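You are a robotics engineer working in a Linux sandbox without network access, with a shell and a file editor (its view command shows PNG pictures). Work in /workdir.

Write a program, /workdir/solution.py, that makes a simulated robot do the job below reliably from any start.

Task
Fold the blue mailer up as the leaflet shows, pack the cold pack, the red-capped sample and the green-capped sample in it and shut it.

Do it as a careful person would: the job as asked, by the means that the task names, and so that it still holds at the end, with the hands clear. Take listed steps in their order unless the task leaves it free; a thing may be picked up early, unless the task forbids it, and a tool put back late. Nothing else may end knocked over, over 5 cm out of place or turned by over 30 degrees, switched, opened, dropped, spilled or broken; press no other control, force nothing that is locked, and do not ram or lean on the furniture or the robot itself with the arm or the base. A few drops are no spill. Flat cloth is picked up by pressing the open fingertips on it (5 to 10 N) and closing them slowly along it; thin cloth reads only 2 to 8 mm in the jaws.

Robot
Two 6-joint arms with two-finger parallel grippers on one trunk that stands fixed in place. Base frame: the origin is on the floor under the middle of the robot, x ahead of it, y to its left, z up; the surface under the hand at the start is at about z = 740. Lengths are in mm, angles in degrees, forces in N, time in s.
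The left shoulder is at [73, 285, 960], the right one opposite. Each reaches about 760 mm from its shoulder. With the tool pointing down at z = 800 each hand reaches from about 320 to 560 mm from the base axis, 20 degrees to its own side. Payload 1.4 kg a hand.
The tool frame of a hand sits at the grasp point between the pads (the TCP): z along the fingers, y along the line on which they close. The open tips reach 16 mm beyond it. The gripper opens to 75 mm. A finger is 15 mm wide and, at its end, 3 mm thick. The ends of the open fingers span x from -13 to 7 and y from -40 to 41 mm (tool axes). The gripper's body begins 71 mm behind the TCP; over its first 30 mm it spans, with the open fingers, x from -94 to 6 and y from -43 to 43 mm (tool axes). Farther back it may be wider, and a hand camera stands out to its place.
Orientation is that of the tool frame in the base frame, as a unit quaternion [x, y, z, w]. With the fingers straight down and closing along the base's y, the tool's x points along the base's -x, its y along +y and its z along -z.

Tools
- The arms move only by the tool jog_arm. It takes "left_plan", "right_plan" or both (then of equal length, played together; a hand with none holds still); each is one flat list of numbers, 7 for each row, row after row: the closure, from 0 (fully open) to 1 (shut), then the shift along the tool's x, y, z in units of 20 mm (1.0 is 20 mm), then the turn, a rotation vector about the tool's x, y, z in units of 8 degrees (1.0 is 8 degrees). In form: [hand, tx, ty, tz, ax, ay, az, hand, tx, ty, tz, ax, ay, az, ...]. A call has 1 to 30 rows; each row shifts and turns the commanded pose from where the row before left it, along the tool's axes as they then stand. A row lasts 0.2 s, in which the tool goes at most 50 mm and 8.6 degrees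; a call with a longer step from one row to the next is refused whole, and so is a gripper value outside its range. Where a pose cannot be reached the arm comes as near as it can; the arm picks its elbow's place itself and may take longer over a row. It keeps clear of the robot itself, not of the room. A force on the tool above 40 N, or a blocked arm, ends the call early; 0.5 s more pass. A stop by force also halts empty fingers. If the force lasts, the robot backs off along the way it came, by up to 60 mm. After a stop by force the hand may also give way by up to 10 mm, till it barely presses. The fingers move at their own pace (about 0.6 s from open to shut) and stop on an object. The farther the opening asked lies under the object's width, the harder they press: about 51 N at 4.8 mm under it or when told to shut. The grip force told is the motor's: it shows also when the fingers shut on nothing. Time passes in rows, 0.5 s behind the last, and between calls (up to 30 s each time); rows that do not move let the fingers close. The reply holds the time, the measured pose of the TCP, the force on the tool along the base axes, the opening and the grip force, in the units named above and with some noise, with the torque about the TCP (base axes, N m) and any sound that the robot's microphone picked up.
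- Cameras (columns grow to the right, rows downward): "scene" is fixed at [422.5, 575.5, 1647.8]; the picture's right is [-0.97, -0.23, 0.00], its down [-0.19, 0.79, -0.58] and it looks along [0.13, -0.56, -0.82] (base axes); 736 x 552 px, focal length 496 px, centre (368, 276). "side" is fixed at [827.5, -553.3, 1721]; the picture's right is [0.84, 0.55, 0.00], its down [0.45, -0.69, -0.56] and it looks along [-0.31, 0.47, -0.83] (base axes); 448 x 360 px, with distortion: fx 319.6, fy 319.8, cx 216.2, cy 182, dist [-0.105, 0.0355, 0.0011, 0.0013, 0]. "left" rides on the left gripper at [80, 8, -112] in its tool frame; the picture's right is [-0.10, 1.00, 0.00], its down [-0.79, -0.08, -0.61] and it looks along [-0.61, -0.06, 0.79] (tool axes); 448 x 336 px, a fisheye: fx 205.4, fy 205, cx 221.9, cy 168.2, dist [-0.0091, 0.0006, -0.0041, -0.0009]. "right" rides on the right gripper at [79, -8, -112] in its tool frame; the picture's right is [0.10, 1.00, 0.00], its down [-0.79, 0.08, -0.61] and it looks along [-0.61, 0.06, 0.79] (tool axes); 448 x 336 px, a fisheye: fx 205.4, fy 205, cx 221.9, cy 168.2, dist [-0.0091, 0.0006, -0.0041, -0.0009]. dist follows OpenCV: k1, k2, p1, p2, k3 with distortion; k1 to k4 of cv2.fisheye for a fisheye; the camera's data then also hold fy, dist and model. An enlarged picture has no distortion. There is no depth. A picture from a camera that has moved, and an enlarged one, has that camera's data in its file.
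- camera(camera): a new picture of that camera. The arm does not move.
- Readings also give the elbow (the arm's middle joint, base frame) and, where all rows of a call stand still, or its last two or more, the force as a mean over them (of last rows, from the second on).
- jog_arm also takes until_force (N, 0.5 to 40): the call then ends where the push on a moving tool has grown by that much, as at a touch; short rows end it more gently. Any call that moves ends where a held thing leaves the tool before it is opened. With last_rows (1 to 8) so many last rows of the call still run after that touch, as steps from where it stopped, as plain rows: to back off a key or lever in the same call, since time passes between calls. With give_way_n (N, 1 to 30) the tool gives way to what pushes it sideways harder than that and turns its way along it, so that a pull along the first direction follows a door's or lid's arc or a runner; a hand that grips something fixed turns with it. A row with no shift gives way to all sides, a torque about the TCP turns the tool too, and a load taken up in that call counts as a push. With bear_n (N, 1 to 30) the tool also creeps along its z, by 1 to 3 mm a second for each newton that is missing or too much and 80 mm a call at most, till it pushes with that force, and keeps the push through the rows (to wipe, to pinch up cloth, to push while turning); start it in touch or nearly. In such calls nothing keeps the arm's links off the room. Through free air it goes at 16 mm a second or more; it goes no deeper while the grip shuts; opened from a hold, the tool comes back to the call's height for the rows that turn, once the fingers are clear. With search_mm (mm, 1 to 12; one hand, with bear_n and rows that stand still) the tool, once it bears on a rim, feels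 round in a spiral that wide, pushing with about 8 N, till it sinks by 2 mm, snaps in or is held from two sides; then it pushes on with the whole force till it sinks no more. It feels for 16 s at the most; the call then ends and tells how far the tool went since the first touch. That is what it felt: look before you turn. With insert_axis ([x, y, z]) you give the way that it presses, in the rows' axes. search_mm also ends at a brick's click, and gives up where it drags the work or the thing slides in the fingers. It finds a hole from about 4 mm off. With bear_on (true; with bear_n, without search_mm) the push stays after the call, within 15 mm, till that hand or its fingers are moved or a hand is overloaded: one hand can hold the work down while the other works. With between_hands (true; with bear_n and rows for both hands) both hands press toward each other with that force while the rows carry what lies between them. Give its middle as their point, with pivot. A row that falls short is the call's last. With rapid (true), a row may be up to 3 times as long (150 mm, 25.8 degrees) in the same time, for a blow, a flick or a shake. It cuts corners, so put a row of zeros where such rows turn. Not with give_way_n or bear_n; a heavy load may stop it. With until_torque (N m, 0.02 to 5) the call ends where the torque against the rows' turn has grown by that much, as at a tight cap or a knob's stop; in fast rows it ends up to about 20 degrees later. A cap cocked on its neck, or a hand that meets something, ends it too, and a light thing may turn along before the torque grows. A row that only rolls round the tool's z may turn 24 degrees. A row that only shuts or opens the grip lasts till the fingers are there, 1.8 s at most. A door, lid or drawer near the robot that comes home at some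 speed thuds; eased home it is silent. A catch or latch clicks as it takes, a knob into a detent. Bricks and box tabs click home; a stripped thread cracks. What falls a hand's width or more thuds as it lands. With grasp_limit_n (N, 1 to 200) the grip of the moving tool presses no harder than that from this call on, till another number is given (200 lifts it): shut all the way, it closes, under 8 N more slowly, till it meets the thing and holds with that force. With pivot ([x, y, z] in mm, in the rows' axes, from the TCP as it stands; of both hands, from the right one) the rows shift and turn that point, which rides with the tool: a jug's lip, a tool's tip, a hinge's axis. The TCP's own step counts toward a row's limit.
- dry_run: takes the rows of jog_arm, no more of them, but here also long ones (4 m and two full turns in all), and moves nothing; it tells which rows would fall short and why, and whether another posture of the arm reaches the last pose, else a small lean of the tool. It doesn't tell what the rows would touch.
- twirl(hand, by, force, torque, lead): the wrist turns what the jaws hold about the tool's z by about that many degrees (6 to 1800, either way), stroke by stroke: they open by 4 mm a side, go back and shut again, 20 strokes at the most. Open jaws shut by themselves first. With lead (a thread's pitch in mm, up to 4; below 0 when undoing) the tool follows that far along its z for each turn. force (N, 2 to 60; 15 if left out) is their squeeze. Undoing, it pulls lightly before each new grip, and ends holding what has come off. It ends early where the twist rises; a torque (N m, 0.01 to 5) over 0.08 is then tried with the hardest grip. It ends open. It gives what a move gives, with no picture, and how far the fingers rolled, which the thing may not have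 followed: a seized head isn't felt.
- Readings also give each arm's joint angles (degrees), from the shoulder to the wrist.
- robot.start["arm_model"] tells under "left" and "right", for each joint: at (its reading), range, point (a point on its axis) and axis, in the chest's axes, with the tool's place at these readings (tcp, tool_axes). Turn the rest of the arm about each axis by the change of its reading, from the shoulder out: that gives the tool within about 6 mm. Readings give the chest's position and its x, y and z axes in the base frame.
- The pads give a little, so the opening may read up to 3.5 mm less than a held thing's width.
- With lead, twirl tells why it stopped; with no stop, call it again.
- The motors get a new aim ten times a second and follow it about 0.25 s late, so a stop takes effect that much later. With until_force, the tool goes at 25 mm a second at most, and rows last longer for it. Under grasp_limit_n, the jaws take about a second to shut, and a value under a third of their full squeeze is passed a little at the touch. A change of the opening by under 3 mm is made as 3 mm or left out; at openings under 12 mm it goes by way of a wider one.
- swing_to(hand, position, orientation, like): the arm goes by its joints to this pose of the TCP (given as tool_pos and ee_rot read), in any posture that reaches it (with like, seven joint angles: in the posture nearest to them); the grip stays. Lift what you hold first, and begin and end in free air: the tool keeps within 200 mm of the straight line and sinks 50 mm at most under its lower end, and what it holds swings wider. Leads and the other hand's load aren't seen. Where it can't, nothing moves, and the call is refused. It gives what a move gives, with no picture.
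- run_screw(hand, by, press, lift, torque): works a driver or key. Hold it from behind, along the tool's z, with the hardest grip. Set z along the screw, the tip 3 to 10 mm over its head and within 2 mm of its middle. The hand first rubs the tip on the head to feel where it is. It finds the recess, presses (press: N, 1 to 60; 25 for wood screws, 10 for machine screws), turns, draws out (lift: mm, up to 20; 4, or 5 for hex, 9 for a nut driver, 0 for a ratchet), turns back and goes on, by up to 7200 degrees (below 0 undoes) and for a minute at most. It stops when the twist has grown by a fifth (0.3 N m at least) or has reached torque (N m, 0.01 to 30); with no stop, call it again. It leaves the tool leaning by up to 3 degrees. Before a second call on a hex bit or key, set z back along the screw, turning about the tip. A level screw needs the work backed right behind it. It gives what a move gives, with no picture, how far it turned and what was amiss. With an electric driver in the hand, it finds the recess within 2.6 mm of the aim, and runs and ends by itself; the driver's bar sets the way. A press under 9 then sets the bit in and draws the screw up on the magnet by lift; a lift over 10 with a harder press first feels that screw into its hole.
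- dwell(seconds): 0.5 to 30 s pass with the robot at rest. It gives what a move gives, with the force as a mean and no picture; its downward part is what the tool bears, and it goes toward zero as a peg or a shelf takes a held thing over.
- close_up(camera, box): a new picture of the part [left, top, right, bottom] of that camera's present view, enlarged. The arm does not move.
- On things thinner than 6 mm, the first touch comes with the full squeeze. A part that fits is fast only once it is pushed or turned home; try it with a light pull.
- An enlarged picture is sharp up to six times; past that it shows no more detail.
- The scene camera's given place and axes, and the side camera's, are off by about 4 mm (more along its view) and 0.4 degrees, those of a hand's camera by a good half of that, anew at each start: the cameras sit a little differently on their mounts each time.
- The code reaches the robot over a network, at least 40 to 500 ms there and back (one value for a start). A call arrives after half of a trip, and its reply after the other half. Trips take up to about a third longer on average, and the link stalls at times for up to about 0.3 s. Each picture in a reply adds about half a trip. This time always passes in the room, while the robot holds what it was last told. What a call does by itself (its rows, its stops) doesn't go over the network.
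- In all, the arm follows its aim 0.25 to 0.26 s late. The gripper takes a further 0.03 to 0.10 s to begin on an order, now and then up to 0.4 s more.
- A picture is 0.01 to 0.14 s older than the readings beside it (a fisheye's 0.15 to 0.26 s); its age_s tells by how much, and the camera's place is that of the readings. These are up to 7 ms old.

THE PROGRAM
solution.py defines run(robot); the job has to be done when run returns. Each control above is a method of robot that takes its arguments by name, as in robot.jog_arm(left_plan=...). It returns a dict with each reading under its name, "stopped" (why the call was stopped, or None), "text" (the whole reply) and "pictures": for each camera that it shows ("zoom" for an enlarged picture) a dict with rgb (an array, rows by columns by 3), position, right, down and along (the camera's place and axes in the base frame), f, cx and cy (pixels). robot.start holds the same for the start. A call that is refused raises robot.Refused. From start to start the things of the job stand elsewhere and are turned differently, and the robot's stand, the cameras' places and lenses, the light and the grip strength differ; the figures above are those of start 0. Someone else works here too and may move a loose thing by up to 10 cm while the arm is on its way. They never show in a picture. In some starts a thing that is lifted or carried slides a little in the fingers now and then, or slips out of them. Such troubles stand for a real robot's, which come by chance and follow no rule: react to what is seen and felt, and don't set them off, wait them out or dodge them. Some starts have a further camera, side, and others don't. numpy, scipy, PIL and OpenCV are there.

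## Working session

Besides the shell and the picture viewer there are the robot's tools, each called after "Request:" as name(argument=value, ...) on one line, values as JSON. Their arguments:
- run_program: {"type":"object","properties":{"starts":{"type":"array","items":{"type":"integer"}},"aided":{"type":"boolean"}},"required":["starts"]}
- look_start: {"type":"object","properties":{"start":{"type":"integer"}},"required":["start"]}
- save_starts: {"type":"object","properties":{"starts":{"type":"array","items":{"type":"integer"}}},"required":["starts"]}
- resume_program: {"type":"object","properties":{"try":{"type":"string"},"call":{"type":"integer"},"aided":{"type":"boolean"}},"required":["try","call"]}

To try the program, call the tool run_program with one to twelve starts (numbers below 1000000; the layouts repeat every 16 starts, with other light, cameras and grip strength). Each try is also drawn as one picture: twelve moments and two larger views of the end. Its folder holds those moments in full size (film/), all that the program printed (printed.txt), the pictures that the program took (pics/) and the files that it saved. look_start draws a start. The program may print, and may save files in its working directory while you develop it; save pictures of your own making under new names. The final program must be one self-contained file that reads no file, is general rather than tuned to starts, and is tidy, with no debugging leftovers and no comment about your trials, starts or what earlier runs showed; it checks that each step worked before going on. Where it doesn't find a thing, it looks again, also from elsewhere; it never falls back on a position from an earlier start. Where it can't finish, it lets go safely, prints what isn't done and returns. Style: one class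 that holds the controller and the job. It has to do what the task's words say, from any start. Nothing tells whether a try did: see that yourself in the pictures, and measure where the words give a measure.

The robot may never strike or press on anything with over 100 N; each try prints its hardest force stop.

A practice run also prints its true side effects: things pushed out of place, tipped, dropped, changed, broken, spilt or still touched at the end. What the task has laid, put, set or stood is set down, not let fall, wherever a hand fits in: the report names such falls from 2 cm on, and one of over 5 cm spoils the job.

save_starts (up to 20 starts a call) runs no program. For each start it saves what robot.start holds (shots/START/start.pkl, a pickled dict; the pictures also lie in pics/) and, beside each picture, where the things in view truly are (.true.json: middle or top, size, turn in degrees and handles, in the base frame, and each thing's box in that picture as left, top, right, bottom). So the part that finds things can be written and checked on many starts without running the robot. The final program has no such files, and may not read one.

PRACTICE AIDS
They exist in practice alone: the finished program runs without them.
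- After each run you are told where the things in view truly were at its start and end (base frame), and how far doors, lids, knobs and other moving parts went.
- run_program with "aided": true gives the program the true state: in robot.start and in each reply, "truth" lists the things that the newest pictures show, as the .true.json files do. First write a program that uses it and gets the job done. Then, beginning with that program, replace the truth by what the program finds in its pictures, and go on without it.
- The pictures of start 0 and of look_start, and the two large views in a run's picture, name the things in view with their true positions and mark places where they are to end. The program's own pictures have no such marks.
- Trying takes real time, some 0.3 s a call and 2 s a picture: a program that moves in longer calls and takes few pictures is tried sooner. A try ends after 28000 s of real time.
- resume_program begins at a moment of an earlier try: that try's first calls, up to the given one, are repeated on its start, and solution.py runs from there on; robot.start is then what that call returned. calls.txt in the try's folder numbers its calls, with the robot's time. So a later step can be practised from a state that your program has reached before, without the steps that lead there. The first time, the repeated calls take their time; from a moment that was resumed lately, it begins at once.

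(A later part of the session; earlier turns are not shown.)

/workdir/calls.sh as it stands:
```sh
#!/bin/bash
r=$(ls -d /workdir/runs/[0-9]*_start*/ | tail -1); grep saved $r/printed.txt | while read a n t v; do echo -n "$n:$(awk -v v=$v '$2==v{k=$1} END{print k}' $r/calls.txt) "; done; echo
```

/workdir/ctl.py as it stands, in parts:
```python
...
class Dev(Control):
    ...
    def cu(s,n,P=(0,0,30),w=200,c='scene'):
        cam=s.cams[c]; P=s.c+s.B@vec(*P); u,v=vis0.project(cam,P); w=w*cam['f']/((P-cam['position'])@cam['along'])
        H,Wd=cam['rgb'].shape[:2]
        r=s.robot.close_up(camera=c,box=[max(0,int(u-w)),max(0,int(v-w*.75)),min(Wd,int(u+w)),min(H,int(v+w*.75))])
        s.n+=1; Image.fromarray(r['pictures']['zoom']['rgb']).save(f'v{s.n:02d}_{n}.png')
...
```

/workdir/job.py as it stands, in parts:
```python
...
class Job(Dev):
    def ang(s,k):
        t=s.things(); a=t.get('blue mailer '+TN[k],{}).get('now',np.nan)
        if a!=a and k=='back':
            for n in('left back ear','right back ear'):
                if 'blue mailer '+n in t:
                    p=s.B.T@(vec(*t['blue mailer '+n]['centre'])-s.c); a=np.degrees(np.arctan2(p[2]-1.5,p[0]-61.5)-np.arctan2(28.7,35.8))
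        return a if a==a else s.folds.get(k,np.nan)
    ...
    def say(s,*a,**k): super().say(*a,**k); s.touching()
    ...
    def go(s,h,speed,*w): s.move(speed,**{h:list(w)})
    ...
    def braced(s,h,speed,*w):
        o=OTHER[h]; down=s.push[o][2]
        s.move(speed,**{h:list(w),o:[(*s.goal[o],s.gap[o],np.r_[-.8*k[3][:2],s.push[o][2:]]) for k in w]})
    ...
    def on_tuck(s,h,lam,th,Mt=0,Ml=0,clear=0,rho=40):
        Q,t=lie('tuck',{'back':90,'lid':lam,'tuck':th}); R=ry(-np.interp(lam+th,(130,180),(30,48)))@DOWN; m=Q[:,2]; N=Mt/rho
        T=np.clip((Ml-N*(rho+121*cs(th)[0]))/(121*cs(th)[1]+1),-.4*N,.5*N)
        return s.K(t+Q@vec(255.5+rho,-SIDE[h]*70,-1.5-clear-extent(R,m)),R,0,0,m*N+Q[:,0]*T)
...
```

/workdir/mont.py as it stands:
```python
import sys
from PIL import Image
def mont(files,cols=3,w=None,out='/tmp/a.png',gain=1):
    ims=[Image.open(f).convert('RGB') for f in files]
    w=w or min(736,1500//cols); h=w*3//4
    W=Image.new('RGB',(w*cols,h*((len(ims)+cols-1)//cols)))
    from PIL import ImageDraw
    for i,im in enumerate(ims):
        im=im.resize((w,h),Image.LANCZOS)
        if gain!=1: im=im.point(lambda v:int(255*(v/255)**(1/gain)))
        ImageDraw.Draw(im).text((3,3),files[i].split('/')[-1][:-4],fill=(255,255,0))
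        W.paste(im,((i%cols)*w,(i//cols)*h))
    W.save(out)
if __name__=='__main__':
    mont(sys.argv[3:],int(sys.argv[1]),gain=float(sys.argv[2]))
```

```bash
cd /workdir; cat job.py
```

```text
from ctl import *
OTHER={'left':'right','right':'left'}
TN={'front':'front wall','back':'back wall','lid':'lid','tuck':'tuck flap'}
for _s,_n in((1,'left'),(-1,'right')):
    for a,b in(('front ear','front ear'),('back ear','back ear'),('wing','lid wing'),('outer','outer wall'),('top','wall top'),('inner','inner wall')): TN[a,_s]=_n+' '+b
def cs(a): return np.cos(np.radians(a)),np.sin(np.radians(a))
def crease(k,a,rest=0): return k*max(0,min(a-rest,.38*a+3.5))
class Job(Dev):
    def ang(s,k):
        t=s.things(); a=t.get('blue mailer '+TN[k],{}).get('now',np.nan)
        if a!=a and k=='back':
            for n in('left back ear','right back ear'):
                if 'blue mailer '+n in t:
                    p=s.B.T@(vec(*t['blue mailer '+n]['centre'])-s.c); a=np.degrees(np.arctan2(p[2]-1.5,p[0]-61.5)-np.arctan2(28.7,35.8))
        return a if a==a else s.folds.get(k,np.nan)
    def audit(s,states):
        import geo
        super().audit(states); s.folds=dict(s.folds); s.folds.update({k:s.ang(k) for k in TN if s.ang(k)==s.ang(k)})
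    def touching(s,tag=''):
        import geo
        s.folds=dict(s.folds); s.folds.update({k:s.ang(k) for k in TN if s.ang(k)==s.ang(k)})
        for h in HANDS:
            o=geo.near(geo.cloud(h,*s.pose(h),s.now[h+'_finger_gap'],s.angles(h)),s.c,s.B,s.folds,5)
            o={k:round(v) for k,v in o.items() if k not in('table/fing','floor/fing') and not (s.gap[h]<40 and k.endswith('/fing') and v<1)}
            if o: print('   near',h,o,file=s.log,flush=True)
    def say(s,*a,**k): super().say(*a,**k); s.touching()
    def wait(s,t): s.now=s.robot.dwell(seconds=t)
    def go(s,h,speed,*w): s.move(speed,**{h:list(w)})
    def tip(s,h,finger=0):
        p,R=s.pose(h); return s.B.T@(p+R[:,1]*finger*s.now[h+'_finger_gap']/2-s.c)
    def room(s,h,*w): return s.solve(h,np.array([k[0] for k in w]),np.array([k[1] for k in w]))[1].min()
    def travel(s,h,w,speed=250):
        a,b=s.solve(h,*s.goal[h])[0],s.solve(h,*w[:2])[0]; n=max(1,int(np.abs(b-a).max()/6)); p0,g0=s.goal[h][0],s.gap[h]
        T=np.arange(1,n)/n
        J=[(*s.model(h,a+(b-a)*t,0*a),g0+(w[2]-g0)*t) for t in T]+[w]
        L=[(p0+(w[0]-p0)*t,*k[1:]) for t,k in zip(T,J)]+[w]
        s.go(h,speed,*(L if s.room(h,*L)>2 else J))
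    def rise(s,h,z,out=0):
        p,R=s.goal[h]; s.go(h,150,(p,R,s.gap[h]),*[s.eased(h,(p+UP*u,R,s.gap[h])) for u in np.linspace(0,max(0,TABLE+z-p[2]),5)[1:]])
    def eased(s,h,w):
        axis=np.cross(w[0]-vec(60,300*SIDE[h],0),UP); axis/=np.linalg.norm(axis)
        for a in range(0,60,3):
            v=(w[0],turn(axis*np.radians(a))@w[1],*w[2:])
            if s.room(h,v)>5: return v
        return w
    def reaching(s,h,make,pitches=(0,8,16,24,32,40)):
        r=[s.room(h,*make(p)) for p in pitches]
        return make(pitches[next((i for i,v in enumerate(r) if v>12),int(np.argmax(r)))])
    def hold(s,h,x,y,force=18,rise=70,pitch=0,roll=0,against=(0,0),high=130):
        def make(p):
            R=side_tool(SIDE[h],rise,roll=roll,pitch=pitch+p); low=3+extent(R,UP)
            return [s.K((x,y,high),R),s.K((x,y,low+12),R),s.K((x,y,low),R),s.K((x,y,low),R,F=(*against,-force))]
        w=s.reaching(h,make); s.travel(h,s.eased(h,w[0])); s.go(h,150,w[1]); s.go(h,30,*w[2:])
    def braced(s,h,speed,*w):
        o=OTHER[h]; down=s.push[o][2]
        s.move(speed,**{h:list(w),o:[(*s.goal[o],s.gap[o],np.r_[-.8*k[3][:2],s.push[o][2:]]) for k in w]})
    def park(s,h,z=170):
        s.rise(h,z); s.travel(h,(vec(330,300*SIDE[h],TABLE+190),DOWN,s.gap[h]))
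    def press_to(s,h,w,m,n=3):
        "push on along m till the tip is there"
        m=s.B@m; p,R,gap,F=w
        for i in range(n):
            miss=(p-s.pose(h)[0])@m
            if abs(miss)<1: break
            J=levers(h,s.angles(h),TIP)[:,:3]@m; F=F+np.r_[m,0,0,0]*np.clip(miss/np.radians(J@(J/GAIN)),-2,2); s.braced(h,60,(p,R,gap,F))
        return F[:3]@m
    def hook(s,h,o,d,L,k,rest,angles,tilts=(30,8),wide=55,leans=(0,8,16,24,32),sunk=0,grab=2):
        "o: point on the crease, d: the way the flap lies"
        o,d=vec(*o,0),vec(*d,0); cam=vec(-1,0,0) if d[1] else vec(0,SIDE[h],0)
        def K(u,z,fu=0,fz=0,gap=wide,tilt=tilts[1]):
            R=turn(np.cross(UP,cam)*np.radians(p))@tool(-UP*cs(tilt)[0]-d*cs(tilt)[1],cam)
            return s.K(o+d*u+UP*(z+5.75*abs(R[2,0])+.3),R,gap,np.sign(R[:,1]@d),d*fu+UP*fz)
        def at(a,load=1,gap=None,out=0):
            c,n=cs(a); tilt=np.interp(a,(35,82),tilts); push=load*np.interp(a,(0,40,80),(grab,grab*.75,0)); b=cs(max(a,90-tilt)); deep=min(16,L*n+sunk)
            t=load*crease(k,a,rest)/(L-np.interp(a,(80,95),(0,13)))
            return K(L*c+1.5*n-deep*b[0]+out,L*n+1.5-1.5*c-deep*b[1],-push*c-t*n,-push*n+t*c,np.interp(a,(60,90),(wide,32)) if gap is None else gap,tilt)
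        for p in leans:
            if s.room(h,K(L+10,90),*map(at,angles))>12: break
        return K,at
    def pry(s,h,name,o,d,L,k,top,first=45):
        K,at=s.hook(h,o,d,L,k,0,(10,45,90,top))
        s.travel(h,K(L+10,110)); miss=lambda:(s.pose(h)[0]-s.goal[h][0])@s.B@vec(*d,0)
        for N in (7,7):
            s.go(h,150,K(L+8,12)); s.go(h,30,K(L+6,0),K(L+6,0,0,-3)); s.braced(h,20,K(L,0,-4,-3),K(L,0,-N-1,-3))
            rho=L+miss(); s.say('in',[h]); arc=lambda a,N=N:K(rho*cs(a)[0],rho*cs(a)[1],-N*cs(.65*a)[0],-N*cs(.65*a)[1])
            s.braced(h,35,*map(arc,np.arange(0,first+1,5))); s.say('up',[h])
            s.braced(h,60,arc(first,0),K(L+8,L*.7),K(L+10,10,tilt=30)); s.say('rest',[])
            s.braced(h,30,K(L+8,0,tilt=30),K(L+8,0,0,-2,tilt=30),K(L-7,0,-2,-2,tilt=30))
            s.braced(h,35,*map(at,range(12,83,7))); s.say('82',[h])
            if s.ang(name)+(s.ang(('top',name[1])) if name[0]=='inner' else 0)>40: return at
            s.go(h,100,K(0,L+10),K(L+8,L))
        raise Trouble('flap did not lift')
    def over(s,h,at,d,a0,top,hold=6):
        s.braced(h,40,*map(at,np.arange(a0,top,6)),at(top)); s.say(f"{top} {s.push[h]}",[h])
        f=s.press_to(h,at(top),-vec(*d,0)*cs(top)[1]+UP*cs(top)[0]); s.wait(hold); s.say(f'held {f:.1f}',[h]); s.cu('top')
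        s.braced(h,60,*[at(a,max(0,(a-88)/(top-88)),32) for a in np.linspace(top,72,10)]); s.rise(h,120); s.say('done',[])
    def drag(s,h,d):
        p,R=s.goal[h]; F=s.push[h]; d=vec(*d,0); pull=d/np.linalg.norm(d)*-F[2]*.6
        s.go(h,40,(p,R,0,F+pull),(p+d,R,0,F+pull),(p+d,R,0,F)); s.box(); s.say(f"dragged {s.c} {s.now[h+'_force']}",[h])
    def wall(s,h,a0,top=147):
        e=SIDE[h]
        K,at=s.hook(h,(-61.5,-24*e),(-1,0),73,8.5,a0,(a0,90,top),(4,2),leans=(30,),grab=2.5)
        w=at(a0,0,out=12); s.travel(h,(w[0]+UP*90,*w[1:])); s.go(h,100,w); s.over(h,at,(-1,0),a0,top)
    def ear(s,h,top=160,wall=84,hold=6,z=38,rho=44):
        e=SIDE[h]; R=side_tool(e,90,roll=40,pitch=8)
        def at(a,clear=0,dz=0):
            Q,t=lie(('front ear',e),{'front':wall,('front ear',e):a}); m=Q[:,2]
            return s.K(t+Q@vec(-61.5-z,e*(95+rho),-1.5-clear-extent(R,m))+UP*dz,R,0,F=m*(0 if clear else 35*np.interp(a,(0,90,170),(.15,1,1.7))/rho)),m
        s.travel(h,at(0,16,80)[0]); s.go(h,100,at(0,16)[0]); s.go(h,50,*[at(a)[0] for a in np.linspace(0,top,20)]); s.say('top',[h])
        f=s.press_to(h,*at(top)); s.wait(hold); s.say(f'held {f:.1f}',[h]); s.cu('ear')
        s.go(h,60,*[at(a,2)[0] for a in np.linspace(top,70,10)]); s.rise(h,120); s.say('done',[])
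    def strip(s,h):
        e=SIDE[h]; at=s.pry(h,('inner',e),(0,e*175),(0,e),75,2.5,82,55); w=at(82,1,0); s.move(40,30,**{h:[w]}); s.wait(.5); s.say(f"pinched {s.now[h+'_finger_gap']}",[h])
        pitch=np.degrees(np.arcsin((s.B.T@w[1])[0,2]))
        def on(al,phi,gap=0,out=0,load=0):
            Q,t=lie(('inner',e),{('outer',e):al,('top',e):(phi-al)/2,('inner',e):(phi-al)/2})
            return s.K(t+Q@vec(0,e*(235+out),0),side_tool(e,phi,pitch=pitch),gap,F=vec(0,-e*cs(al)[1],cs(al)[0])*load*crease(5,al)/73)
        s.go(h,50,*[on(al,np.interp(al,(0,45,85),(82,68,78)),load=1) for al in range(15,86,5)]); s.say('up',[h]); s.wait(2)
        s.go(h,60,on(65,66,load=.5),on(46,58)); s.go(h,60,on(46,58,30),on(46,58,30),on(46,58,30,40)); s.say('done',[])
    def take_ear(s,h,a,u,v,pitches):
        e=SIDE[h]; Q,t=lie('back',{'back':a}); P=t+Q@vec(61.5+u,95*e,v)
        def make(p): R=side_tool(e,90,pitch=p); return [s.K(P-R[:,2]*45,R,44),s.K(P,R,44),s.K(P,R,0)]
        w=s.reaching(h,make,pitches); s.travel(h,s.eased(h,(w[0][0]+UP*25,*w[0][1:]))); s.go(h,80,*w[:2]); s.move(40,200,**{h:w[2:]}); s.wait(.5); s.say(f"pinched {s.now[h+'_finger_gap']}",[h])
    def let_go(s,h,out=45,gap=44):
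        p,R=s.goal[h]; s.go(h,60,(p,R,0),(p,R,gap),(p,R,gap),(p,R,gap),(p-R[:,2]*out,R,gap))
    def bearing(s,h,a,by=0,load=1):
        "the hand on a back ear, turned with the wall by an angle"
        p,R=s.goal[h]; o=s.c+s.B@vec(61.5,60*SIDE[h],1.5); Q=turn(-s.B[:,1]*np.radians(by)); p=o+Q@(p-o); F=vec(0,0,-5)
        return p,Q@R,0,load*np.r_[F,np.cross(o-p,F)-s.B[:,1]*crease(8,a)]
    def back(s,h,mid=50):
        o=OTHER[h]; s.take_ear(h,0,40,32,(4,8,12)); s.go(h,40,*[s.bearing(h,a,a) for a in np.linspace(0,mid,10)]); s.say('mid',[h]); s.box(); a=s.ang('back')
        s.take_ear(o,a,38,36,(16,22,28,34)); s.move(40,**{o:[s.bearing(o,a)],h:[s.bearing(h,a,0,0)]}); s.let_go(h,25); s.say('passed'); s.box(); a=s.ang('back')
        s.take_ear(h,a,52,28,(10,14)); s.move(40,**{o:[s.bearing(o,a,0,0)],h:[s.bearing(h,a)]}); s.let_go(o); s.say('back')
        s.go(o,150,s.eased(o,(s.goal[o][0]+vec(-30,SIDE[o]*60,70),s.goal[o][1],20)))
        s.go(h,40,*[s.bearing(h,b,b-a) for b in np.linspace(a,86,8)]); s.say('up',[h])
        for i in range(2): s.box(); s.go(h,40,s.bearing(h,88,88-s.ang('back'))); s.say('set',[h])
        s.box()
    def curl(s,h,al0=44,be0=14,x=10,pitch=35,grip=25):
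        e=SIDE[h]; M=170
        def at(al,top,inner,rho,clear=0):
            Q,t=lie(('inner',e),{('outer',e):al,('top',e):top,('inner',e):inner}); m=Q[:,2]; be=top+inner
            B=t+Q@vec(x,e*(178+rho),-2.5-clear)
            tilt=np.interp(al+be,(60,110,180,225,270),(50,48,28,15,0)); R=rx(-e*tilt)@side_tool(e,90,pitch=pitch)
            gap=np.clip((100.3-e*B[1])/cs(tilt)[0]+max(0,90-be)*.5,0,68) if al>=90 else 30
            F=m*(crease(5,al,al0-8)+40)/(rho+73) if be<=30 else m*M/(rho+6.7*cs(inner)[0])
            if be>70: F[1]=-e*max(-e*F[1],2)
            return s.K(B,R,gap,-e,F*(clear==0))
        w=at(al0,be0/2,be0/2,40,14); up=(w[0]-w[1][:,2]*50,*w[1:]); s.travel(h,s.eased(h,(up[0]+UP*50,*w[1:]))); s.go(h,100,up,w)
        s.braced(h,50,*[at(al,*[np.interp(al,(al0,90),(be0,30))/2]*2,40) for al in np.linspace(al0,90,8)]); s.say('outer up')
        def run(*keys):
            keys=np.array(keys,float); s.braced(h,30,*[at(90,*(a+(b-a)*t)) for a,b in zip(keys,keys[1:]) for t in np.linspace(0,1,5)[1:]]); s.say(f"{keys[-1]} gap {s.now[h+'_finger_gap']}",[h])
        run((15,15,40),(45,45,48),(68,68,52),(75,75,62))
        R=side_tool(e,90,pitch=pitch); low=lambda gap,z=10:s.K((x,e*(100.3-gap/2),z),R,gap)
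        s.go(h,30,low(40)); s.say('low',[h])
        for g in (26,20,15,12):
            s.move(30,200,**{h:[low(g)]}); s.say(f"{g} gap {s.now[h+'_finger_gap']} {s.now[h+'_finger_force']}",[h])
        s.latch(h,x,pitch)
    def latch(s,h,x=10,pitch=35):
        e=SIDE[h]; R=side_tool(e,90,pitch=pitch); arm=R@vec(6,0,-80)
        def low(P,gap=12,z=15): F=vec(0,0,-P); return s.K((x,e*95,z),R,gap,0,F,np.cross(arm,F))
        for P in (10,18,24,28,32):
            s.go(h,30,low(P)); s.say(f"{P} {s.now[h+'_force']} {s.now[h+'_finger_gap']} {s.now[h+'_finger_force']}",[h])
        s.go(h,30,low(0),low(0,12,25))
    def lift(s,h,name,top,p0,pitch,x,a=(82,88),grip=10,hold=3):
        "raise a wall by its pinched ear"
        e=SIDE[h]; ear=name+' ear',e; M=100
        def on(t,gap=0,load=1):
            k=t/top; Q,o=lie(ear,{name:t,ear:a[0]+(a[1]-a[0])*k}); p=p0+(pitch-p0)*k; n=e*-Q[:,2]; z=vec(cs(p)[1],0,-cs(p)[0]); z-=n*(z@n)
            R=tool(z,y=n*e*e); R=tool(z,y=n*np.sign(n[1])); P=o+Q@vec(x,e*143,0)
            r=(P-vec(np.sign(x)*61.5,P[1],1.5)); T=np.cross((0,-np.sign(x),0),r)/(r@r)
            return s.K(P+R[:,2]*6,R,gap,F=load*T*M*np.interp(t,(0,90),(.15,1)))
        s.go(h,40,on(0,30,0)); s.move(40,grip,**{h:[on(0,0,0)]}); s.wait(.6); s.say(f"pinched {s.now[h+'_finger_gap']} {s.now[h+'_finger_force']}",[h])
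        for t0,t1 in((0,top/3),(top/3,top*2/3),(top*2/3,top)):
            s.go(h,30,*map(on,np.linspace(t0,t1,6))); s.say(f'{t1:.0f} dq{inverse(h,*s.aim[h])[0]-s.angles(h)}',[h])
        s.wait(hold); return on
    def flip(s,h):
        e=SIDE[h]; at=s.pry(h,('back ear',e),(84,95*e),(0,e),57.4,.93,155); s.over(h,at,(0,e),82,155)
    def nudge(s,h):
        K,at=s.hook(h,(-61.5,-24*SIDE[h]),(-1,0),73,3,76,(60,90,100),(4,2),leans=(30,),grab=0)
        w=at(60,0,out=12); s.travel(h,(w[0]+UP*90,*w[1:])); s.go(h,100,w)
        s.go(h,40,*map(at,(70,80,90,80,70))); s.rise(h,130); s.say('nudged',[])
    def item(s,name):
        t=s.things()[name]; return vec(*t['centre'][:2],TABLE),t['yaw']
    def pack(s,h,P,yaw,width,y,tilt,pitch=27):
        lean=ry(-pitch)@DOWN; grip=vec(-7,0,4+extent(lean,UP))
        def take(a,z,gap): return P+rz(a)@grip+UP*z,rz(a)@lean,gap
        a=max((yaw+k for k in (-360,-180,0,180,360)),key=lambda a:s.room(h,take(a,0,0),take(a,90,0)))
        s.travel(h,take(a,70,min(75,width+22))); s.go(h,100,take(a,10,s.gap[h])); s.go(h,40,take(a,0,s.gap[h])); s.say('at',[h])
        s.move(40,15,**{h:[take(a,0,0)]}); s.wait(.5); s.say(f"gap {s.now[h+'_finger_gap']} {s.now[h+'_finger_force']}",[h])
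        s.go(h,100,take(a,40,0)); s.go(h,150,s.eased(h,take(a,110,0)))
        def put(y,z,t=0,gap=0):
            Q=rx(t); return s.K(vec(4,y,3+z+width/2*abs(Q[2,1]))+Q@grip,Q@lean,gap)
        e=SIDE[h]; s.travel(h,put(e*170,105)); s.go(h,150,put(y*.7,100)); s.go(h,100,put(y*.7,25)); s.say('in',[h])
        s.go(h,40,put(y,6,tilt),put(y,-.5,tilt)); s.say(f"down {s.now[h+'_finger_gap']}",[h])
        gap=s.now[h+'_finger_gap']+5; s.go(h,40,put(y,-.5,tilt,gap)); s.wait(.5); s.say(f"open {s.now[h+'_finger_gap']}",[h])
        s.go(h,60,put(y-tilt*.3,20,tilt,gap)); s.go(h,150,put(y*.7,50,0,gap),put(y*.7,100,0,gap),put(e*200,120,0,gap)); s.items()
    def items(s):
        for k,t in s.things().items():
            if 'mailer' not in k: print('  ',k,s.B.T@(vec(*t['centre'])-s.c),t['yaw'],t.get('tilt'),file=s.log,flush=True)
    def wing(s,h,lam,w,gap=0,back=0,load=0,share=.5,p=33,u=45,v=48):
        e=SIDE[h]; folds={'back':89,'lid':lam,('wing',e):w}; Q,t=lie(('wing',e),folds); L=lie('lid',folds)[0]
        R=tool(Q@vec(-cs(p)[0],-e*cs(p)[1],0),Q@vec(0,e,0)); P=t+Q@vec(255.5-u,e*(88+v),0)
        return s.K(P-R[:,2]*back,R,gap,0,-UP*load*share*crease(12,lam)/max(40,62-P[0]),load*L[:,0]*e*crease(6,w))
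    def both(s,speed,make,grip=None): s.move(speed,grip,**{h:make(h) for h in HANDS})
    def wings(s,lam=42):
        for h in HANDS: s.travel(h,s.wing(h,0,0,30,60))
        s.both(60,lambda h:[s.wing(h,0,0,30)]); s.both(40,lambda h:[s.wing(h,0,0)],30); s.wait(.5); s.say(f"pinched {s.now['left_finger_gap']} {s.now['right_finger_gap']}")
        s.c,s.B=vec(435,0,TABLE),np.eye(3); s.both(40,lambda h:[s.wing(h,0,0)]); s.box()
        s.both(40,lambda h:[s.wing(h,0,w,load=1) for w in np.linspace(0,98,15)]); s.say('folded')
        s.both(40,lambda h:[s.wing(h,l,98,load=1) for l in np.linspace(0,lam,9)]); s.say('lid'); s.box()
    def unwing(s,h,lam):
        s.go(h,40,s.wing(h,lam,91),*[s.wing(h,lam,91,14)]*3); s.go(h,60,s.wing(h,lam,91,14,45)); p,R=s.goal[h]; s.go(h,150,(p+s.B@vec(0,SIDE[h]*80,15),R,14))
    def tuck_grip(s,h,lam,th=0,gap=0,back=0,Ml=0,Mt=0,r=78):
        e=SIDE[h]; Q,t=lie('tuck',{'back':90,'lid':lam,'tuck':th}); R=tool(Q@vec(-cs(r)[1],-e*cs(r)[0],0),Q@vec(0,e,0)); P=t+Q@vec(255.5+46,e*48,0)
        F=-UP*(Ml-Mt)/(121*cs(lam)[1]); return s.K(P-R[:,2]*back,R,gap,0,F,vec(0,-Mt,0)-np.cross(Q[:,0]*46,F))
    def anchor(s,h,force=20):
        e=SIDE[h]; R=side_tool(e,40,pitch=10); z=76+extent(R,UP); at=lambda y,dz,F=0:s.K((30,e*y,z+dz),R,F=(0,0,-F))
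        s.travel(h,at(170,40)); s.go(h,100,at(96,12)); s.go(h,30,at(96,0),at(96,0,force))
    def along(s,h,make,keys,speed=35,go=None):
        keys=np.array(keys,float)
        for a,b in zip(keys,keys[1:]):
            (go or s.braced)(h,speed,*[make(*(a+(b-a)*t)) for t in np.linspace(0,1,6)[1:]]); s.say(f'{b}',[h])
    def set_lid(s,h,lam=42,top=70):
        o=OTHER[h]; e=SIDE[h]; s.go(o,40,s.wing(o,lam,96,load=1,share=1)); s.unwing(h,lam)
        w=s.tuck_grip(h,lam-1,0,40,50); s.travel(h,(w[0]+s.B@vec(0,e*90,0),*w[1:])); s.go(h,150,w); s.go(h,60,s.tuck_grip(h,lam-1,0,40)); s.move(40,30,**{h:[s.tuck_grip(h,lam-1)]}); s.wait(.5)
        grip=lambda l,t,Ml,Mt:s.tuck_grip(h,l,t,0,0,Ml,Mt)
        s.go(h,40,grip(lam,0,220,0)); s.unwing(o,lam); s.box()
        s.along(h,grip,[(lam,0,220,0),(top,0,380,0)],go=s.go); s.box(); s.anchor(o); s.say('anchored',[o])
        s.along(h,grip,[(top,0,380,0),(55,20,0,280),(34,47,-150,330)]); s.wait(5)
        s.along(h,grip,[(34,47,-150,330),(46,24,100,0)]); s.go(h,40,*[s.tuck_grip(h,46,24,40)]*3); s.go(h,80,s.tuck_grip(h,46,24,40,40)); s.say('up',[h]); s.box()
    def on_edge(s,h,lam,th,Mt=0,Ml=0,clear=0,at=16):
        Q,t=lie('tuck',{'back':90,'lid':lam,'tuck':th}); R=ry(-np.interp(lam+th,(70,155),(12,36)))@DOWN; N=Mt/65; n=R@vec(-.738,0,.674)
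        E=np.clip((N*(65+121*cs(th)[0])-Ml)/(121*cs(th)[1]+1),-N,3*N)
        return s.K(t+Q@vec(255.5+65,-SIDE[h]*64,-1.5)+R@vec(5.5+.674*at,0,.738*at)-n*clear,R,0,0,Q[:,2]*N-Q[:,0]*E)
    def edge(s,h):
        lam,th=s.ang('lid'),s.ang('tuck'); s.travel(h,s.on_edge(h,lam,th,clear=22)); s.go(h,40,s.on_edge(h,lam,th,clear=2))
        s.along(h,lambda *k:s.on_edge(h,*k),[(lam,th,0,0),(lam+1,th+3,180,200),(lam+2,th+18,320,200),(48,60,330,150),(48,85,330,100),(46,108,330,0)]); s.cu('in',(-40,0,130),120,c='side')
        s.wait(3); s.braced(h,35,*[s.on_edge(h,46,th,330*max(0,th-70)/38,clear=(108-th)*.15) for th in np.linspace(108,50,8)]); s.say('off',[h]); s.box()
    def on_tuck(s,h,lam,th,Mt=0,Ml=0,clear=0,rho=40):
        Q,t=lie('tuck',{'back':90,'lid':lam,'tuck':th}); R=ry(-np.interp(lam+th,(130,180),(30,48)))@DOWN; m=Q[:,2]; N=Mt/rho
        T=np.clip((Ml-N*(rho+121*cs(th)[0]))/(121*cs(th)[1]+1),-.4*N,.5*N)
        return s.K(t+Q@vec(255.5+rho,-SIDE[h]*70,-1.5-clear-extent(R,m)),R,0,0,m*N+Q[:,0]*T)
    def tuck(s,h):
        lam,th=s.ang('lid'),s.ang('tuck'); w=s.on_tuck(h,lam,th,clear=14); p,R=s.goal[h]; s.go(h,80,(p+vec(-5,0,w[0][2]-p[2]),R,0),w,s.on_tuck(h,lam,th))
        s.along(h,lambda *k:s.on_tuck(h,*k),[(lam,th,0,0),(lam+1,th+3,160,200),(50,85,330,200),(50,113,380,0),(70,113,400,450)])
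        s.cu('in',(0,0,80),c='side'); s.braced(h,35,s.on_tuck(h,70,106),s.on_tuck(h,66,100,clear=8)); s.say('off',[h])
    def press(s,h):
        R=ry(-25)@DOWN; at=lambda z,F=0:s.K((-42,0,z),R,F=(0,0,-F))
        p=s.goal[h][0]; s.go(h,80,(p+vec(-5,0,60),*s.goal[h][1:],0),at(135)); s.go(h,30,at(115,2),at(80,6),at(79,14)); s.wait(4); s.heard(); s.say('pressed',[h]); s.go(h,60,at(80),at(130)); s.say('off',[h])
```

```bash
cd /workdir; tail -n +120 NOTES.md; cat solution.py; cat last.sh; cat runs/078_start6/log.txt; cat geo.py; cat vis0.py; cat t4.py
```

```text
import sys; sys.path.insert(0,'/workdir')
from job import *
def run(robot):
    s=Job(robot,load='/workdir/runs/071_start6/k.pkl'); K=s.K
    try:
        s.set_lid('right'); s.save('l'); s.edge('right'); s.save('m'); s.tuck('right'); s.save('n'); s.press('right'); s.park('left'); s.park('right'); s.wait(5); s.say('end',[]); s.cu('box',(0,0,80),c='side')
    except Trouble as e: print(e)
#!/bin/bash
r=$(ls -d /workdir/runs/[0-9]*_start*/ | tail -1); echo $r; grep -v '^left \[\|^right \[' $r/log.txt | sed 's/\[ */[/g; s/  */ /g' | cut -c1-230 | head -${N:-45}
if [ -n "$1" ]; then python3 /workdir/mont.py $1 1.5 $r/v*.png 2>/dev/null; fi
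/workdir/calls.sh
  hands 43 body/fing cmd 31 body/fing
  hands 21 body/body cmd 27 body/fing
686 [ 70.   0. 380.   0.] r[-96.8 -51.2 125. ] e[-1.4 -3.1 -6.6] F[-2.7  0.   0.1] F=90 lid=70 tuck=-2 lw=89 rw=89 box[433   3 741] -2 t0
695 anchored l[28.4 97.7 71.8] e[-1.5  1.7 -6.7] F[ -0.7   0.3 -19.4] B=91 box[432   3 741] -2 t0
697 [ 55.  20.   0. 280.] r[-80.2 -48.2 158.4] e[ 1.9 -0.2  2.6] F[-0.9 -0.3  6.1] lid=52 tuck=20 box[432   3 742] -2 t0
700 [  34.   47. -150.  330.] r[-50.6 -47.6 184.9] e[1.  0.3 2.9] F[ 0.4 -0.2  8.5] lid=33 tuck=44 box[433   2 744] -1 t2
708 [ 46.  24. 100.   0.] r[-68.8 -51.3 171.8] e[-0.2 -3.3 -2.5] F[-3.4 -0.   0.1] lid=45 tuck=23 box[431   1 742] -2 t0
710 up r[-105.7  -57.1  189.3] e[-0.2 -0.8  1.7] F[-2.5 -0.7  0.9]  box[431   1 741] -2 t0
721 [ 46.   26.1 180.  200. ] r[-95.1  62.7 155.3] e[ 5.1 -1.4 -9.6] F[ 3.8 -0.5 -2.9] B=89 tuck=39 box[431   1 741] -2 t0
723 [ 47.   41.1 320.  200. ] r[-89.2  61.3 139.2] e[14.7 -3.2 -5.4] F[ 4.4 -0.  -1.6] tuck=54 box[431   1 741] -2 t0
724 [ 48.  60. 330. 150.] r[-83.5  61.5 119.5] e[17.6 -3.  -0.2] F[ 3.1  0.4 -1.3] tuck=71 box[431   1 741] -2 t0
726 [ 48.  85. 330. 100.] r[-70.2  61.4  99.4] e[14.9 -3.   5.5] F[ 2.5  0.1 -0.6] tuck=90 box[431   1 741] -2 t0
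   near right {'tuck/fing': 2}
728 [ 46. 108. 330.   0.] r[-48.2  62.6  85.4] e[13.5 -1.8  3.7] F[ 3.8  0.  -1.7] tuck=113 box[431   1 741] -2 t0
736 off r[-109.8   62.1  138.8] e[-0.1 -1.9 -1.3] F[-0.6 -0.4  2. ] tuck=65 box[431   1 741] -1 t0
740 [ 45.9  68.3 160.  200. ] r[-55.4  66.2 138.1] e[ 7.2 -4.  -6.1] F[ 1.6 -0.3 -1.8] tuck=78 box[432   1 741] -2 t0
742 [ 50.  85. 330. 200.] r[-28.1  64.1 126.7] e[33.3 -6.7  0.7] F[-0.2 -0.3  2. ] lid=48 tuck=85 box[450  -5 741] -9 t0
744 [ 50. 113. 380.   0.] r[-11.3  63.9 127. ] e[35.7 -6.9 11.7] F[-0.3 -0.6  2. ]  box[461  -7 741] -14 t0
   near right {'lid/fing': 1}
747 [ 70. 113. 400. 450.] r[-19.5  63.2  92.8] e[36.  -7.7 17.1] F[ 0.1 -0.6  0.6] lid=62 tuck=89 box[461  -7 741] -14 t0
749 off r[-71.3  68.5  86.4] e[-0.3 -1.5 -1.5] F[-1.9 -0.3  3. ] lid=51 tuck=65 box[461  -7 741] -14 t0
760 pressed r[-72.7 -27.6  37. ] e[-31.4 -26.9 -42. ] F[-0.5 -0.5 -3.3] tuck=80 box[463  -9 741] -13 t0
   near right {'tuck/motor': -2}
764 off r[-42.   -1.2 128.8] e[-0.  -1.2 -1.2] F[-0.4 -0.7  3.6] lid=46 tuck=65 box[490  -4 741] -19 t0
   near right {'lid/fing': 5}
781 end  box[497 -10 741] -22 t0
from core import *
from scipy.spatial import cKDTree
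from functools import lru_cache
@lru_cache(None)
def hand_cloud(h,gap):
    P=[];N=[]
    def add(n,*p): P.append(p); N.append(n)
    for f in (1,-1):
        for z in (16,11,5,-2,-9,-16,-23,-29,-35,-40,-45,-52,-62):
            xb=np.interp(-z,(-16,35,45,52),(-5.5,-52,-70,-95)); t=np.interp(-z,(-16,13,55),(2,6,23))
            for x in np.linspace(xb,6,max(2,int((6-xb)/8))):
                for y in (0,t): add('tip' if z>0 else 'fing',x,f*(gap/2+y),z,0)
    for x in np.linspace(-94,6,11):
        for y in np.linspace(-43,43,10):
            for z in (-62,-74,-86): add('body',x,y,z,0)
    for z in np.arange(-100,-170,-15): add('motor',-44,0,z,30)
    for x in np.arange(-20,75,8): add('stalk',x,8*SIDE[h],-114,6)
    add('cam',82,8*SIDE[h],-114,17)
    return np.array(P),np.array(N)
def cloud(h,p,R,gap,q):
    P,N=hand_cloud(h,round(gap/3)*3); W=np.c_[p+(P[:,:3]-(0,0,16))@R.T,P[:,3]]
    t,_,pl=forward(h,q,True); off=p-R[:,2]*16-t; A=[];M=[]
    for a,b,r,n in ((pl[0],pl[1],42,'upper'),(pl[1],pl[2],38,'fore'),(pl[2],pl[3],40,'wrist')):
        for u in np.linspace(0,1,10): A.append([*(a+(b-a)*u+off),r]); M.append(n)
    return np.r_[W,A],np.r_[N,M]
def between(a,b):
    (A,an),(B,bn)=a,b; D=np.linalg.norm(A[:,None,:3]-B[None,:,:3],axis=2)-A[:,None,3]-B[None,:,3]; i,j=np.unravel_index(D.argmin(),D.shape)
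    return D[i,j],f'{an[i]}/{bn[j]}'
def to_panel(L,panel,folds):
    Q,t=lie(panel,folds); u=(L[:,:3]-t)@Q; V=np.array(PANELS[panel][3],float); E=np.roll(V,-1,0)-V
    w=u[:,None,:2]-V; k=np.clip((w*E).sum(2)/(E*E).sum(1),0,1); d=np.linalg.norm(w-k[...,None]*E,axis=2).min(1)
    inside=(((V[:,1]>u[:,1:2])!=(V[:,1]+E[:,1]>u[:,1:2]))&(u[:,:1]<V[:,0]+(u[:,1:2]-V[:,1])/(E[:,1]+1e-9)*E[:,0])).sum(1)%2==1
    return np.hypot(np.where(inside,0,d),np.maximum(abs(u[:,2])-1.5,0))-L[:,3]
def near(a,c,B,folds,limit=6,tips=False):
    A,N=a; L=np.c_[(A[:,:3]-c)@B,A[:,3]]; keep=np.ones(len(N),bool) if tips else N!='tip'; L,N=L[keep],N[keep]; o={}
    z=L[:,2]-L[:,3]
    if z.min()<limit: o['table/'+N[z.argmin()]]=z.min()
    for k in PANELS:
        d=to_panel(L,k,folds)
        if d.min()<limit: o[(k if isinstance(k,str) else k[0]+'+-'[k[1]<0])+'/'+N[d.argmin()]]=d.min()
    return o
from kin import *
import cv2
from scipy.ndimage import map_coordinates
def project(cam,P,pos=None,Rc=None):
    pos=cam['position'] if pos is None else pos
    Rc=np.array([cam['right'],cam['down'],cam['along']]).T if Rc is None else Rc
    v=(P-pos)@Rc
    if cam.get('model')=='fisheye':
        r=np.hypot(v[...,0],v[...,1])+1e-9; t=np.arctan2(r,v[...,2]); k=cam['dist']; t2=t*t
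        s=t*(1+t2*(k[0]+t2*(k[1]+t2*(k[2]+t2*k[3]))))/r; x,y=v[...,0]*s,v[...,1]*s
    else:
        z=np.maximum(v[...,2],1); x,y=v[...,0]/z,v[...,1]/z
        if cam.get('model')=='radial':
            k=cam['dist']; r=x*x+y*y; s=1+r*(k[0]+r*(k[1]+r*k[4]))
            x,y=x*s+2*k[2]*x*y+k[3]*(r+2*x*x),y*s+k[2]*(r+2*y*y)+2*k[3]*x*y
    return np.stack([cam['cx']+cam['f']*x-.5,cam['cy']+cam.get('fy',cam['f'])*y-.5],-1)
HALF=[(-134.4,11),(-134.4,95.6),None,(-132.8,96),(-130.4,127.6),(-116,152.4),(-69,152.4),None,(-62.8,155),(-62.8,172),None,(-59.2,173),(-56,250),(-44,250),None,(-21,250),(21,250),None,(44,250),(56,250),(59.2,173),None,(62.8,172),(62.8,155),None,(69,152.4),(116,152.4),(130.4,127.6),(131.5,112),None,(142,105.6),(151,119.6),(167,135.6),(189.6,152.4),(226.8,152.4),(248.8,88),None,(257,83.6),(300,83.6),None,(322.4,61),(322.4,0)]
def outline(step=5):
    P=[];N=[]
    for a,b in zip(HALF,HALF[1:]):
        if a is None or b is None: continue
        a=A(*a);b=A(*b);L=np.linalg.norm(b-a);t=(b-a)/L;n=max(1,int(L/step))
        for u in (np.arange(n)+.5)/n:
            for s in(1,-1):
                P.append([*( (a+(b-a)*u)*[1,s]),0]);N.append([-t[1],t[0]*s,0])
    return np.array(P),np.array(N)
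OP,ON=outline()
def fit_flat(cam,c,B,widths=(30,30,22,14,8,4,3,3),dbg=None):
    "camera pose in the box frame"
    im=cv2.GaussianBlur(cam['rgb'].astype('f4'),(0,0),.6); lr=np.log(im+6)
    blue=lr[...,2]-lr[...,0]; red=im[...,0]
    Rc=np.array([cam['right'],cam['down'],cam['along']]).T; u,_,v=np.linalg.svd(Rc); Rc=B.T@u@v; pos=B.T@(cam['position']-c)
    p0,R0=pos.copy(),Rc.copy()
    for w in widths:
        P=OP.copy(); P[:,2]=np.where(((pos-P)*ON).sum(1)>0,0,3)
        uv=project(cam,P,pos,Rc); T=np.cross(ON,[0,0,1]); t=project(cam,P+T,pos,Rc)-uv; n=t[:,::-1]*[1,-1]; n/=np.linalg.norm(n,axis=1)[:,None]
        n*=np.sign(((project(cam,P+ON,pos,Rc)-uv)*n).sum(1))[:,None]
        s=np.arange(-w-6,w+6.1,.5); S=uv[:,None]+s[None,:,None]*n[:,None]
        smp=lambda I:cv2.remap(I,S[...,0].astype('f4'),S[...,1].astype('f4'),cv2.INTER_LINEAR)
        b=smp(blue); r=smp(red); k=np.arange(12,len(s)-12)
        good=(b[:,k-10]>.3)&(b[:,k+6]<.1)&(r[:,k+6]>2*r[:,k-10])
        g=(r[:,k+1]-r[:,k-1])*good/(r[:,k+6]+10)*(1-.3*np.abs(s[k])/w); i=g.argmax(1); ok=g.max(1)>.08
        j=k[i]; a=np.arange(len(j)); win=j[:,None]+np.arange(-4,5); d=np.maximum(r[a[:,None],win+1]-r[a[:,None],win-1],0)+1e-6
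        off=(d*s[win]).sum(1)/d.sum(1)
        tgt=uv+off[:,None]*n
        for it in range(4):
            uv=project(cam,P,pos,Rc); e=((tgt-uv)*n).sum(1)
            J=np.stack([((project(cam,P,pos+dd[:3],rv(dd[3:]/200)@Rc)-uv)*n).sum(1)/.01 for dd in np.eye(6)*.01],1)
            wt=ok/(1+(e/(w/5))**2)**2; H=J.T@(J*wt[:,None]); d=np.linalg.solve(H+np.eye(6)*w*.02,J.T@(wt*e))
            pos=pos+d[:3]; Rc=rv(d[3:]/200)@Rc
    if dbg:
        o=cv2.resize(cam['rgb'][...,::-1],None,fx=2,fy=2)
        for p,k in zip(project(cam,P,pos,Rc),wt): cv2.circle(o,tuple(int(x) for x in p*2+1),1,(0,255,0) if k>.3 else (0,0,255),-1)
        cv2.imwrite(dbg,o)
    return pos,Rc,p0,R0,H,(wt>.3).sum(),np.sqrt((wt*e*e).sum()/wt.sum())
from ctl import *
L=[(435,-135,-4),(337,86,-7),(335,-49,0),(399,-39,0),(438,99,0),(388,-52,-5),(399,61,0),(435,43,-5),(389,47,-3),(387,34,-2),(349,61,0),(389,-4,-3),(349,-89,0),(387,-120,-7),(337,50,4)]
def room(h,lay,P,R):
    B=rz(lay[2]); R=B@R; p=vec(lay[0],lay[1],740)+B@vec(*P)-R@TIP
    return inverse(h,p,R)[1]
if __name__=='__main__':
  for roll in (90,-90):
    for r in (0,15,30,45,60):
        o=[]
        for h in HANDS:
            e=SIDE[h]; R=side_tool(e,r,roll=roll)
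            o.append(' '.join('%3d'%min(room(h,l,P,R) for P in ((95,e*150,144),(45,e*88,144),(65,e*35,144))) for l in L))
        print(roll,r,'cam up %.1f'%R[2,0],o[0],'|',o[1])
```

View /workdir/start0/pics/000_scene.png

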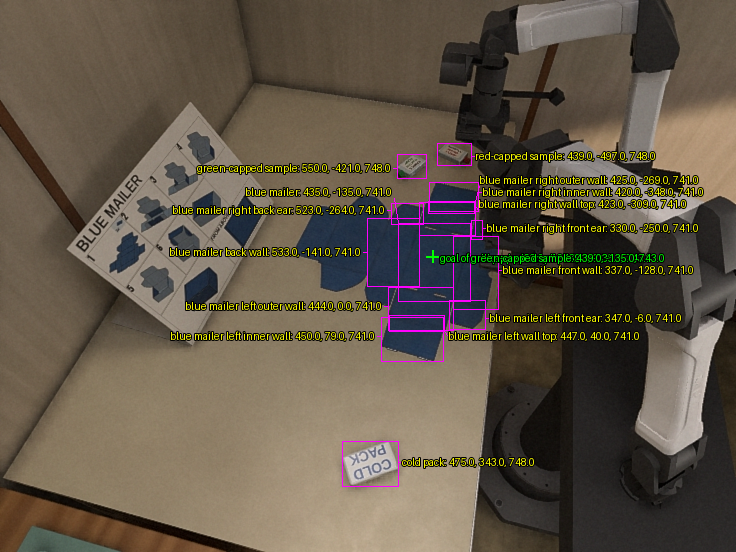

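```bash
cd /workdir; cat > solution.py <<'E'
import sys; sys.path.insert(0,'/workdir')
from job import *
def run(robot):
    s=Job(robot,load='/workdir/runs/078_start6/m.pkl'); K=s.K; h='right'
    try:
        s.say('start'); s.cu('a',(0,60,80),110); s.cu('b',(0,60,80),130,c='side')
        lam,th=s.ang('lid'),s.ang('tuck'); w=s.on_tuck(h,lam,th,clear=14); p,R=s.goal[h]; s.go(h,80,(p+vec(-5,0,w[0][2]-p[2]),R,0),w,s.on_tuck(h,lam,th))
        for k in [(lam+1,th+3,80,100),(47,76,140,100),(48,85,190,100),(49,100,210,50),(49,113,230,0)]:
            s.braced(h,25,s.on_tuck(h,*k)); s.say(str(k))
        s.cu('c',(0,60,80),110); s.cu('d',(0,60,80),130,c='side')
    except Trouble as e: print(e)
E
```

```text
(no output)
```

Request:
resume_program(try="078_start6", call=330, aided=true)

```text
start 6: the program ran to its end; ended at 746 s after 10 calls; force stops 0; side effects: lab box flap is still touched; picture: runs/079_start6/film.png
truly, at the start (base frame, mm): blue mailer middle [399.0, 61.0, 741.0], turned -90.0 degrees; cold pack middle [406.0, 515.0, 748.0], turned 102.0 degrees; blue mailer inside top [403.0, 61.0, 743.0], turned -90.0 degrees; red-capped sample middle [334.0, -288.0, 748.0], turned -31.0 degrees; green-capped sample middle [502.0, -273.0, 748.0], turned -165.0 degrees; blue mailer left front ear middle [302.0, 184.0, 741.0], turned to -0.0 degrees (shut 90.0, open 0.0); blue mailer right front ear middle [302.0, -62.0, 741.0], turned to -0.0 degrees (shut 90.0, open 0.0); blue mailer front wall middle [301.0, 61.0, 741.0], turned to 0.0 degrees (shut 90.0, open 0.0); blue mailer left outer wall middle [399.0, 196.0, 741.0], turned to 0.0 degrees (shut 90.0, open 0.0); blue mailer left wall top middle [399.0, 236.0, 741.0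], turned to 0.0 degrees (shut 90.0, open 0.0); blue mailer right outer wall middle [399.0, -74.0, 741.0], turned to 0.0 degrees (shut 90.0, open 0.0); blue mailer right wall top middle [399.0, -114.0, 741.0], turned to 0.0 degrees (shut 90.0, open 0.0); blue mailer left inner wall middle [399.0, 275.0, 741.0], turned to 0.0 degrees (shut 90.0, open 0.0); blue mailer right inner wall middle [399.0, -153.0, 741.0], turned to 0.0 degrees (shut 90.0, open 0.0); blue mailer left back ear middle [496.0, 184.0, 741.0], turned to 0.0 degrees (shut 90.0, open 0.0); blue mailer back wall middle [497.0, 61.0, 741.0], turned to -0.0 degrees (shut 90.0, open 0.0)
truly, at the end (base frame, mm): blue mailer middle [452.0, -3.0, 741.0], turned -100.0 degrees; cold pack middle [466.0, 44.0, 751.0], turned -11.0 degrees; blue mailer inside top [456.0, -3.0, 743.0], turned -100.0 degrees; red-capped sample middle [448.0, -57.0, 751.0], turned -10.0 degrees; green-capped sample middle [453.0, -8.0, 751.0], turned 170.0 degrees; blue mailer left front ear middle [435.0, 97.0, 777.0], turned to 89.5 degrees (shut 90.0, open 0.0); blue mailer tuck flap middle [404.0, 6.0, 874.0], turned to 86.8 degrees (shut 90.0, open 0.0); blue mailer left outer wall middle [470.0, 94.0, 778.0], turned to 89.6 degrees (shut 90.0, open 0.0); blue mailer left inner wall middle [468.0, 87.0, 778.0], turned to 88.6 degrees (shut 90.0, open 0.0); blue mailer left lid wing middle [468.0, 84.0, 836.0], turned to 88.3 degrees (shut 90.0, open 0.0); blue mailer left wall top middle [469.0, 91.0, 814.0], turned to 90.8 degrees (shut 90.0, open 0.0); blue mailer lid middle [471.0, -6.0, 856.0], turned to 48.0 degrees (shut 90.0, open 0.0); blue mailer front wall middle [391.0, 9.0, 778.0], turned to 89.6 degrees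 (shut 90.0, open 0.0); blue mailer right lid wing middle [436.0, -89.0, 836.0], turned to 88.3 degrees (shut 90.0, open 0.0); blue mailer back wall middle [513.0, -14.0, 778.0], turned to 88.8 degrees (shut 90.0, open 0.0); blue mailer right wall top middle [435.0, -96.0, 815.0], turned to 86.8 degrees (shut 90.0, open 0.0)
truly, parts that move: blue mailer left front ear turns from 90 (shut) to 0 (open) degrees: -0 at the start, -0 to 90 on the way, 89.5 at the end; blue mailer right front ear turns from 90 (shut) to 0 (open) degrees: -0 at the start, -0 to 89.6 on the way, 89.6 at the end; blue mailer front wall turns from 90 (shut) to 0 (open) degrees: 0 at the start, 0 to 89.6 on the way, 89.6 at the end; blue mailer left outer wall turns from 90 (shut) to 0 (open) degrees: 0 at the start, 0 to 90.3 on the way, 89.6 at the end; blue mailer left wall top turns from 90 (shut) to 0 (open) degrees: 0 at the start, 0 to 90.9 on the way, 90.8 at the end; blue mailer right outer wall turns from 90 (shut) to 0 (open) degrees: 0 at the start, 0 to 89.6 on the way, 89.6 at the end; blue mailer right wall top turns from 90 (shut) to 0 (open) degrees: 0 at the start, 0 to 87 on the way, 86.8 at the end; blue mailer left inner wall turns from 90 (shut) to 0 (open) degrees: 0 at the start, 0 to 88.6 on the way, 88.6 at the end
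```

```bash
cd /workdir; ./last.sh 2
```

```text
/workdir/runs/079_start6/
736 start l[11.4 137.5 8.9] e[-18.9 40.4 -69.6] F[-0.3 0.9 -0.7] r[-109.6 62.5 138.8] e[-0.1 -1.9 -1.3] F[-0.6 -0.4 2. ] box[431 1 741] -1 t0
740 (45.9, 68.3, 80, 100) l[-3.4 137.3 3.7] e[-33.8 40.6 -74.8] F[-0.8 0.2 -0.1] r[-61.2 68.2 141.7] e[1.5 -1.8 -2.5] F[2. 0.1 -3.3] tuck=71 box[431 1 741] -2 t0
741 (47, 76, 140, 100) l[-12.7 137. 0.1] e[-43. 40.5 -78.4] F[-1.3 -0.6 -1.2] r[-54.4 67.2 132.9] e[7.1 -3. -3.9] F[2.5 0. -3. ] tuck=83 box[432 1 741] -2 t0
742 (48, 85, 190, 100) l[-13.9 136.6 -0.3] e[-44.2 40.1 -78.8] F[-1.9 -0.8 -1.3] r[-42. 69.2 130.3] e[17.5 -1.2 0.2] F[1.9 -0.2 -2.8] box[442 -1 741] -6 t0
 near right {'tuck/fing': 3}
744 (49, 100, 210, 50) l[-20.5 134.5 0.1] e[-50.9 38.1 -78.4] F[-1.5 -0. -0.3] r[-35.9 67.9 124.6] e[17.6 -2.5 3.1] F[0.7 -0.2 0.8] lid=48 tuck=87 box[444 -1 741] -7 t0
745 (49, 113, 230, 0) l[-21.1 134.5 0.2] e[-51.5 38.2 -78.3] F[-1.9 -0.6 -1.4] r[-24.5 67.7 124.3] e[21.8 -2.8 7.1] F[-0.3 -0.4 2.4] box[452 -3 741] -10 t0
```

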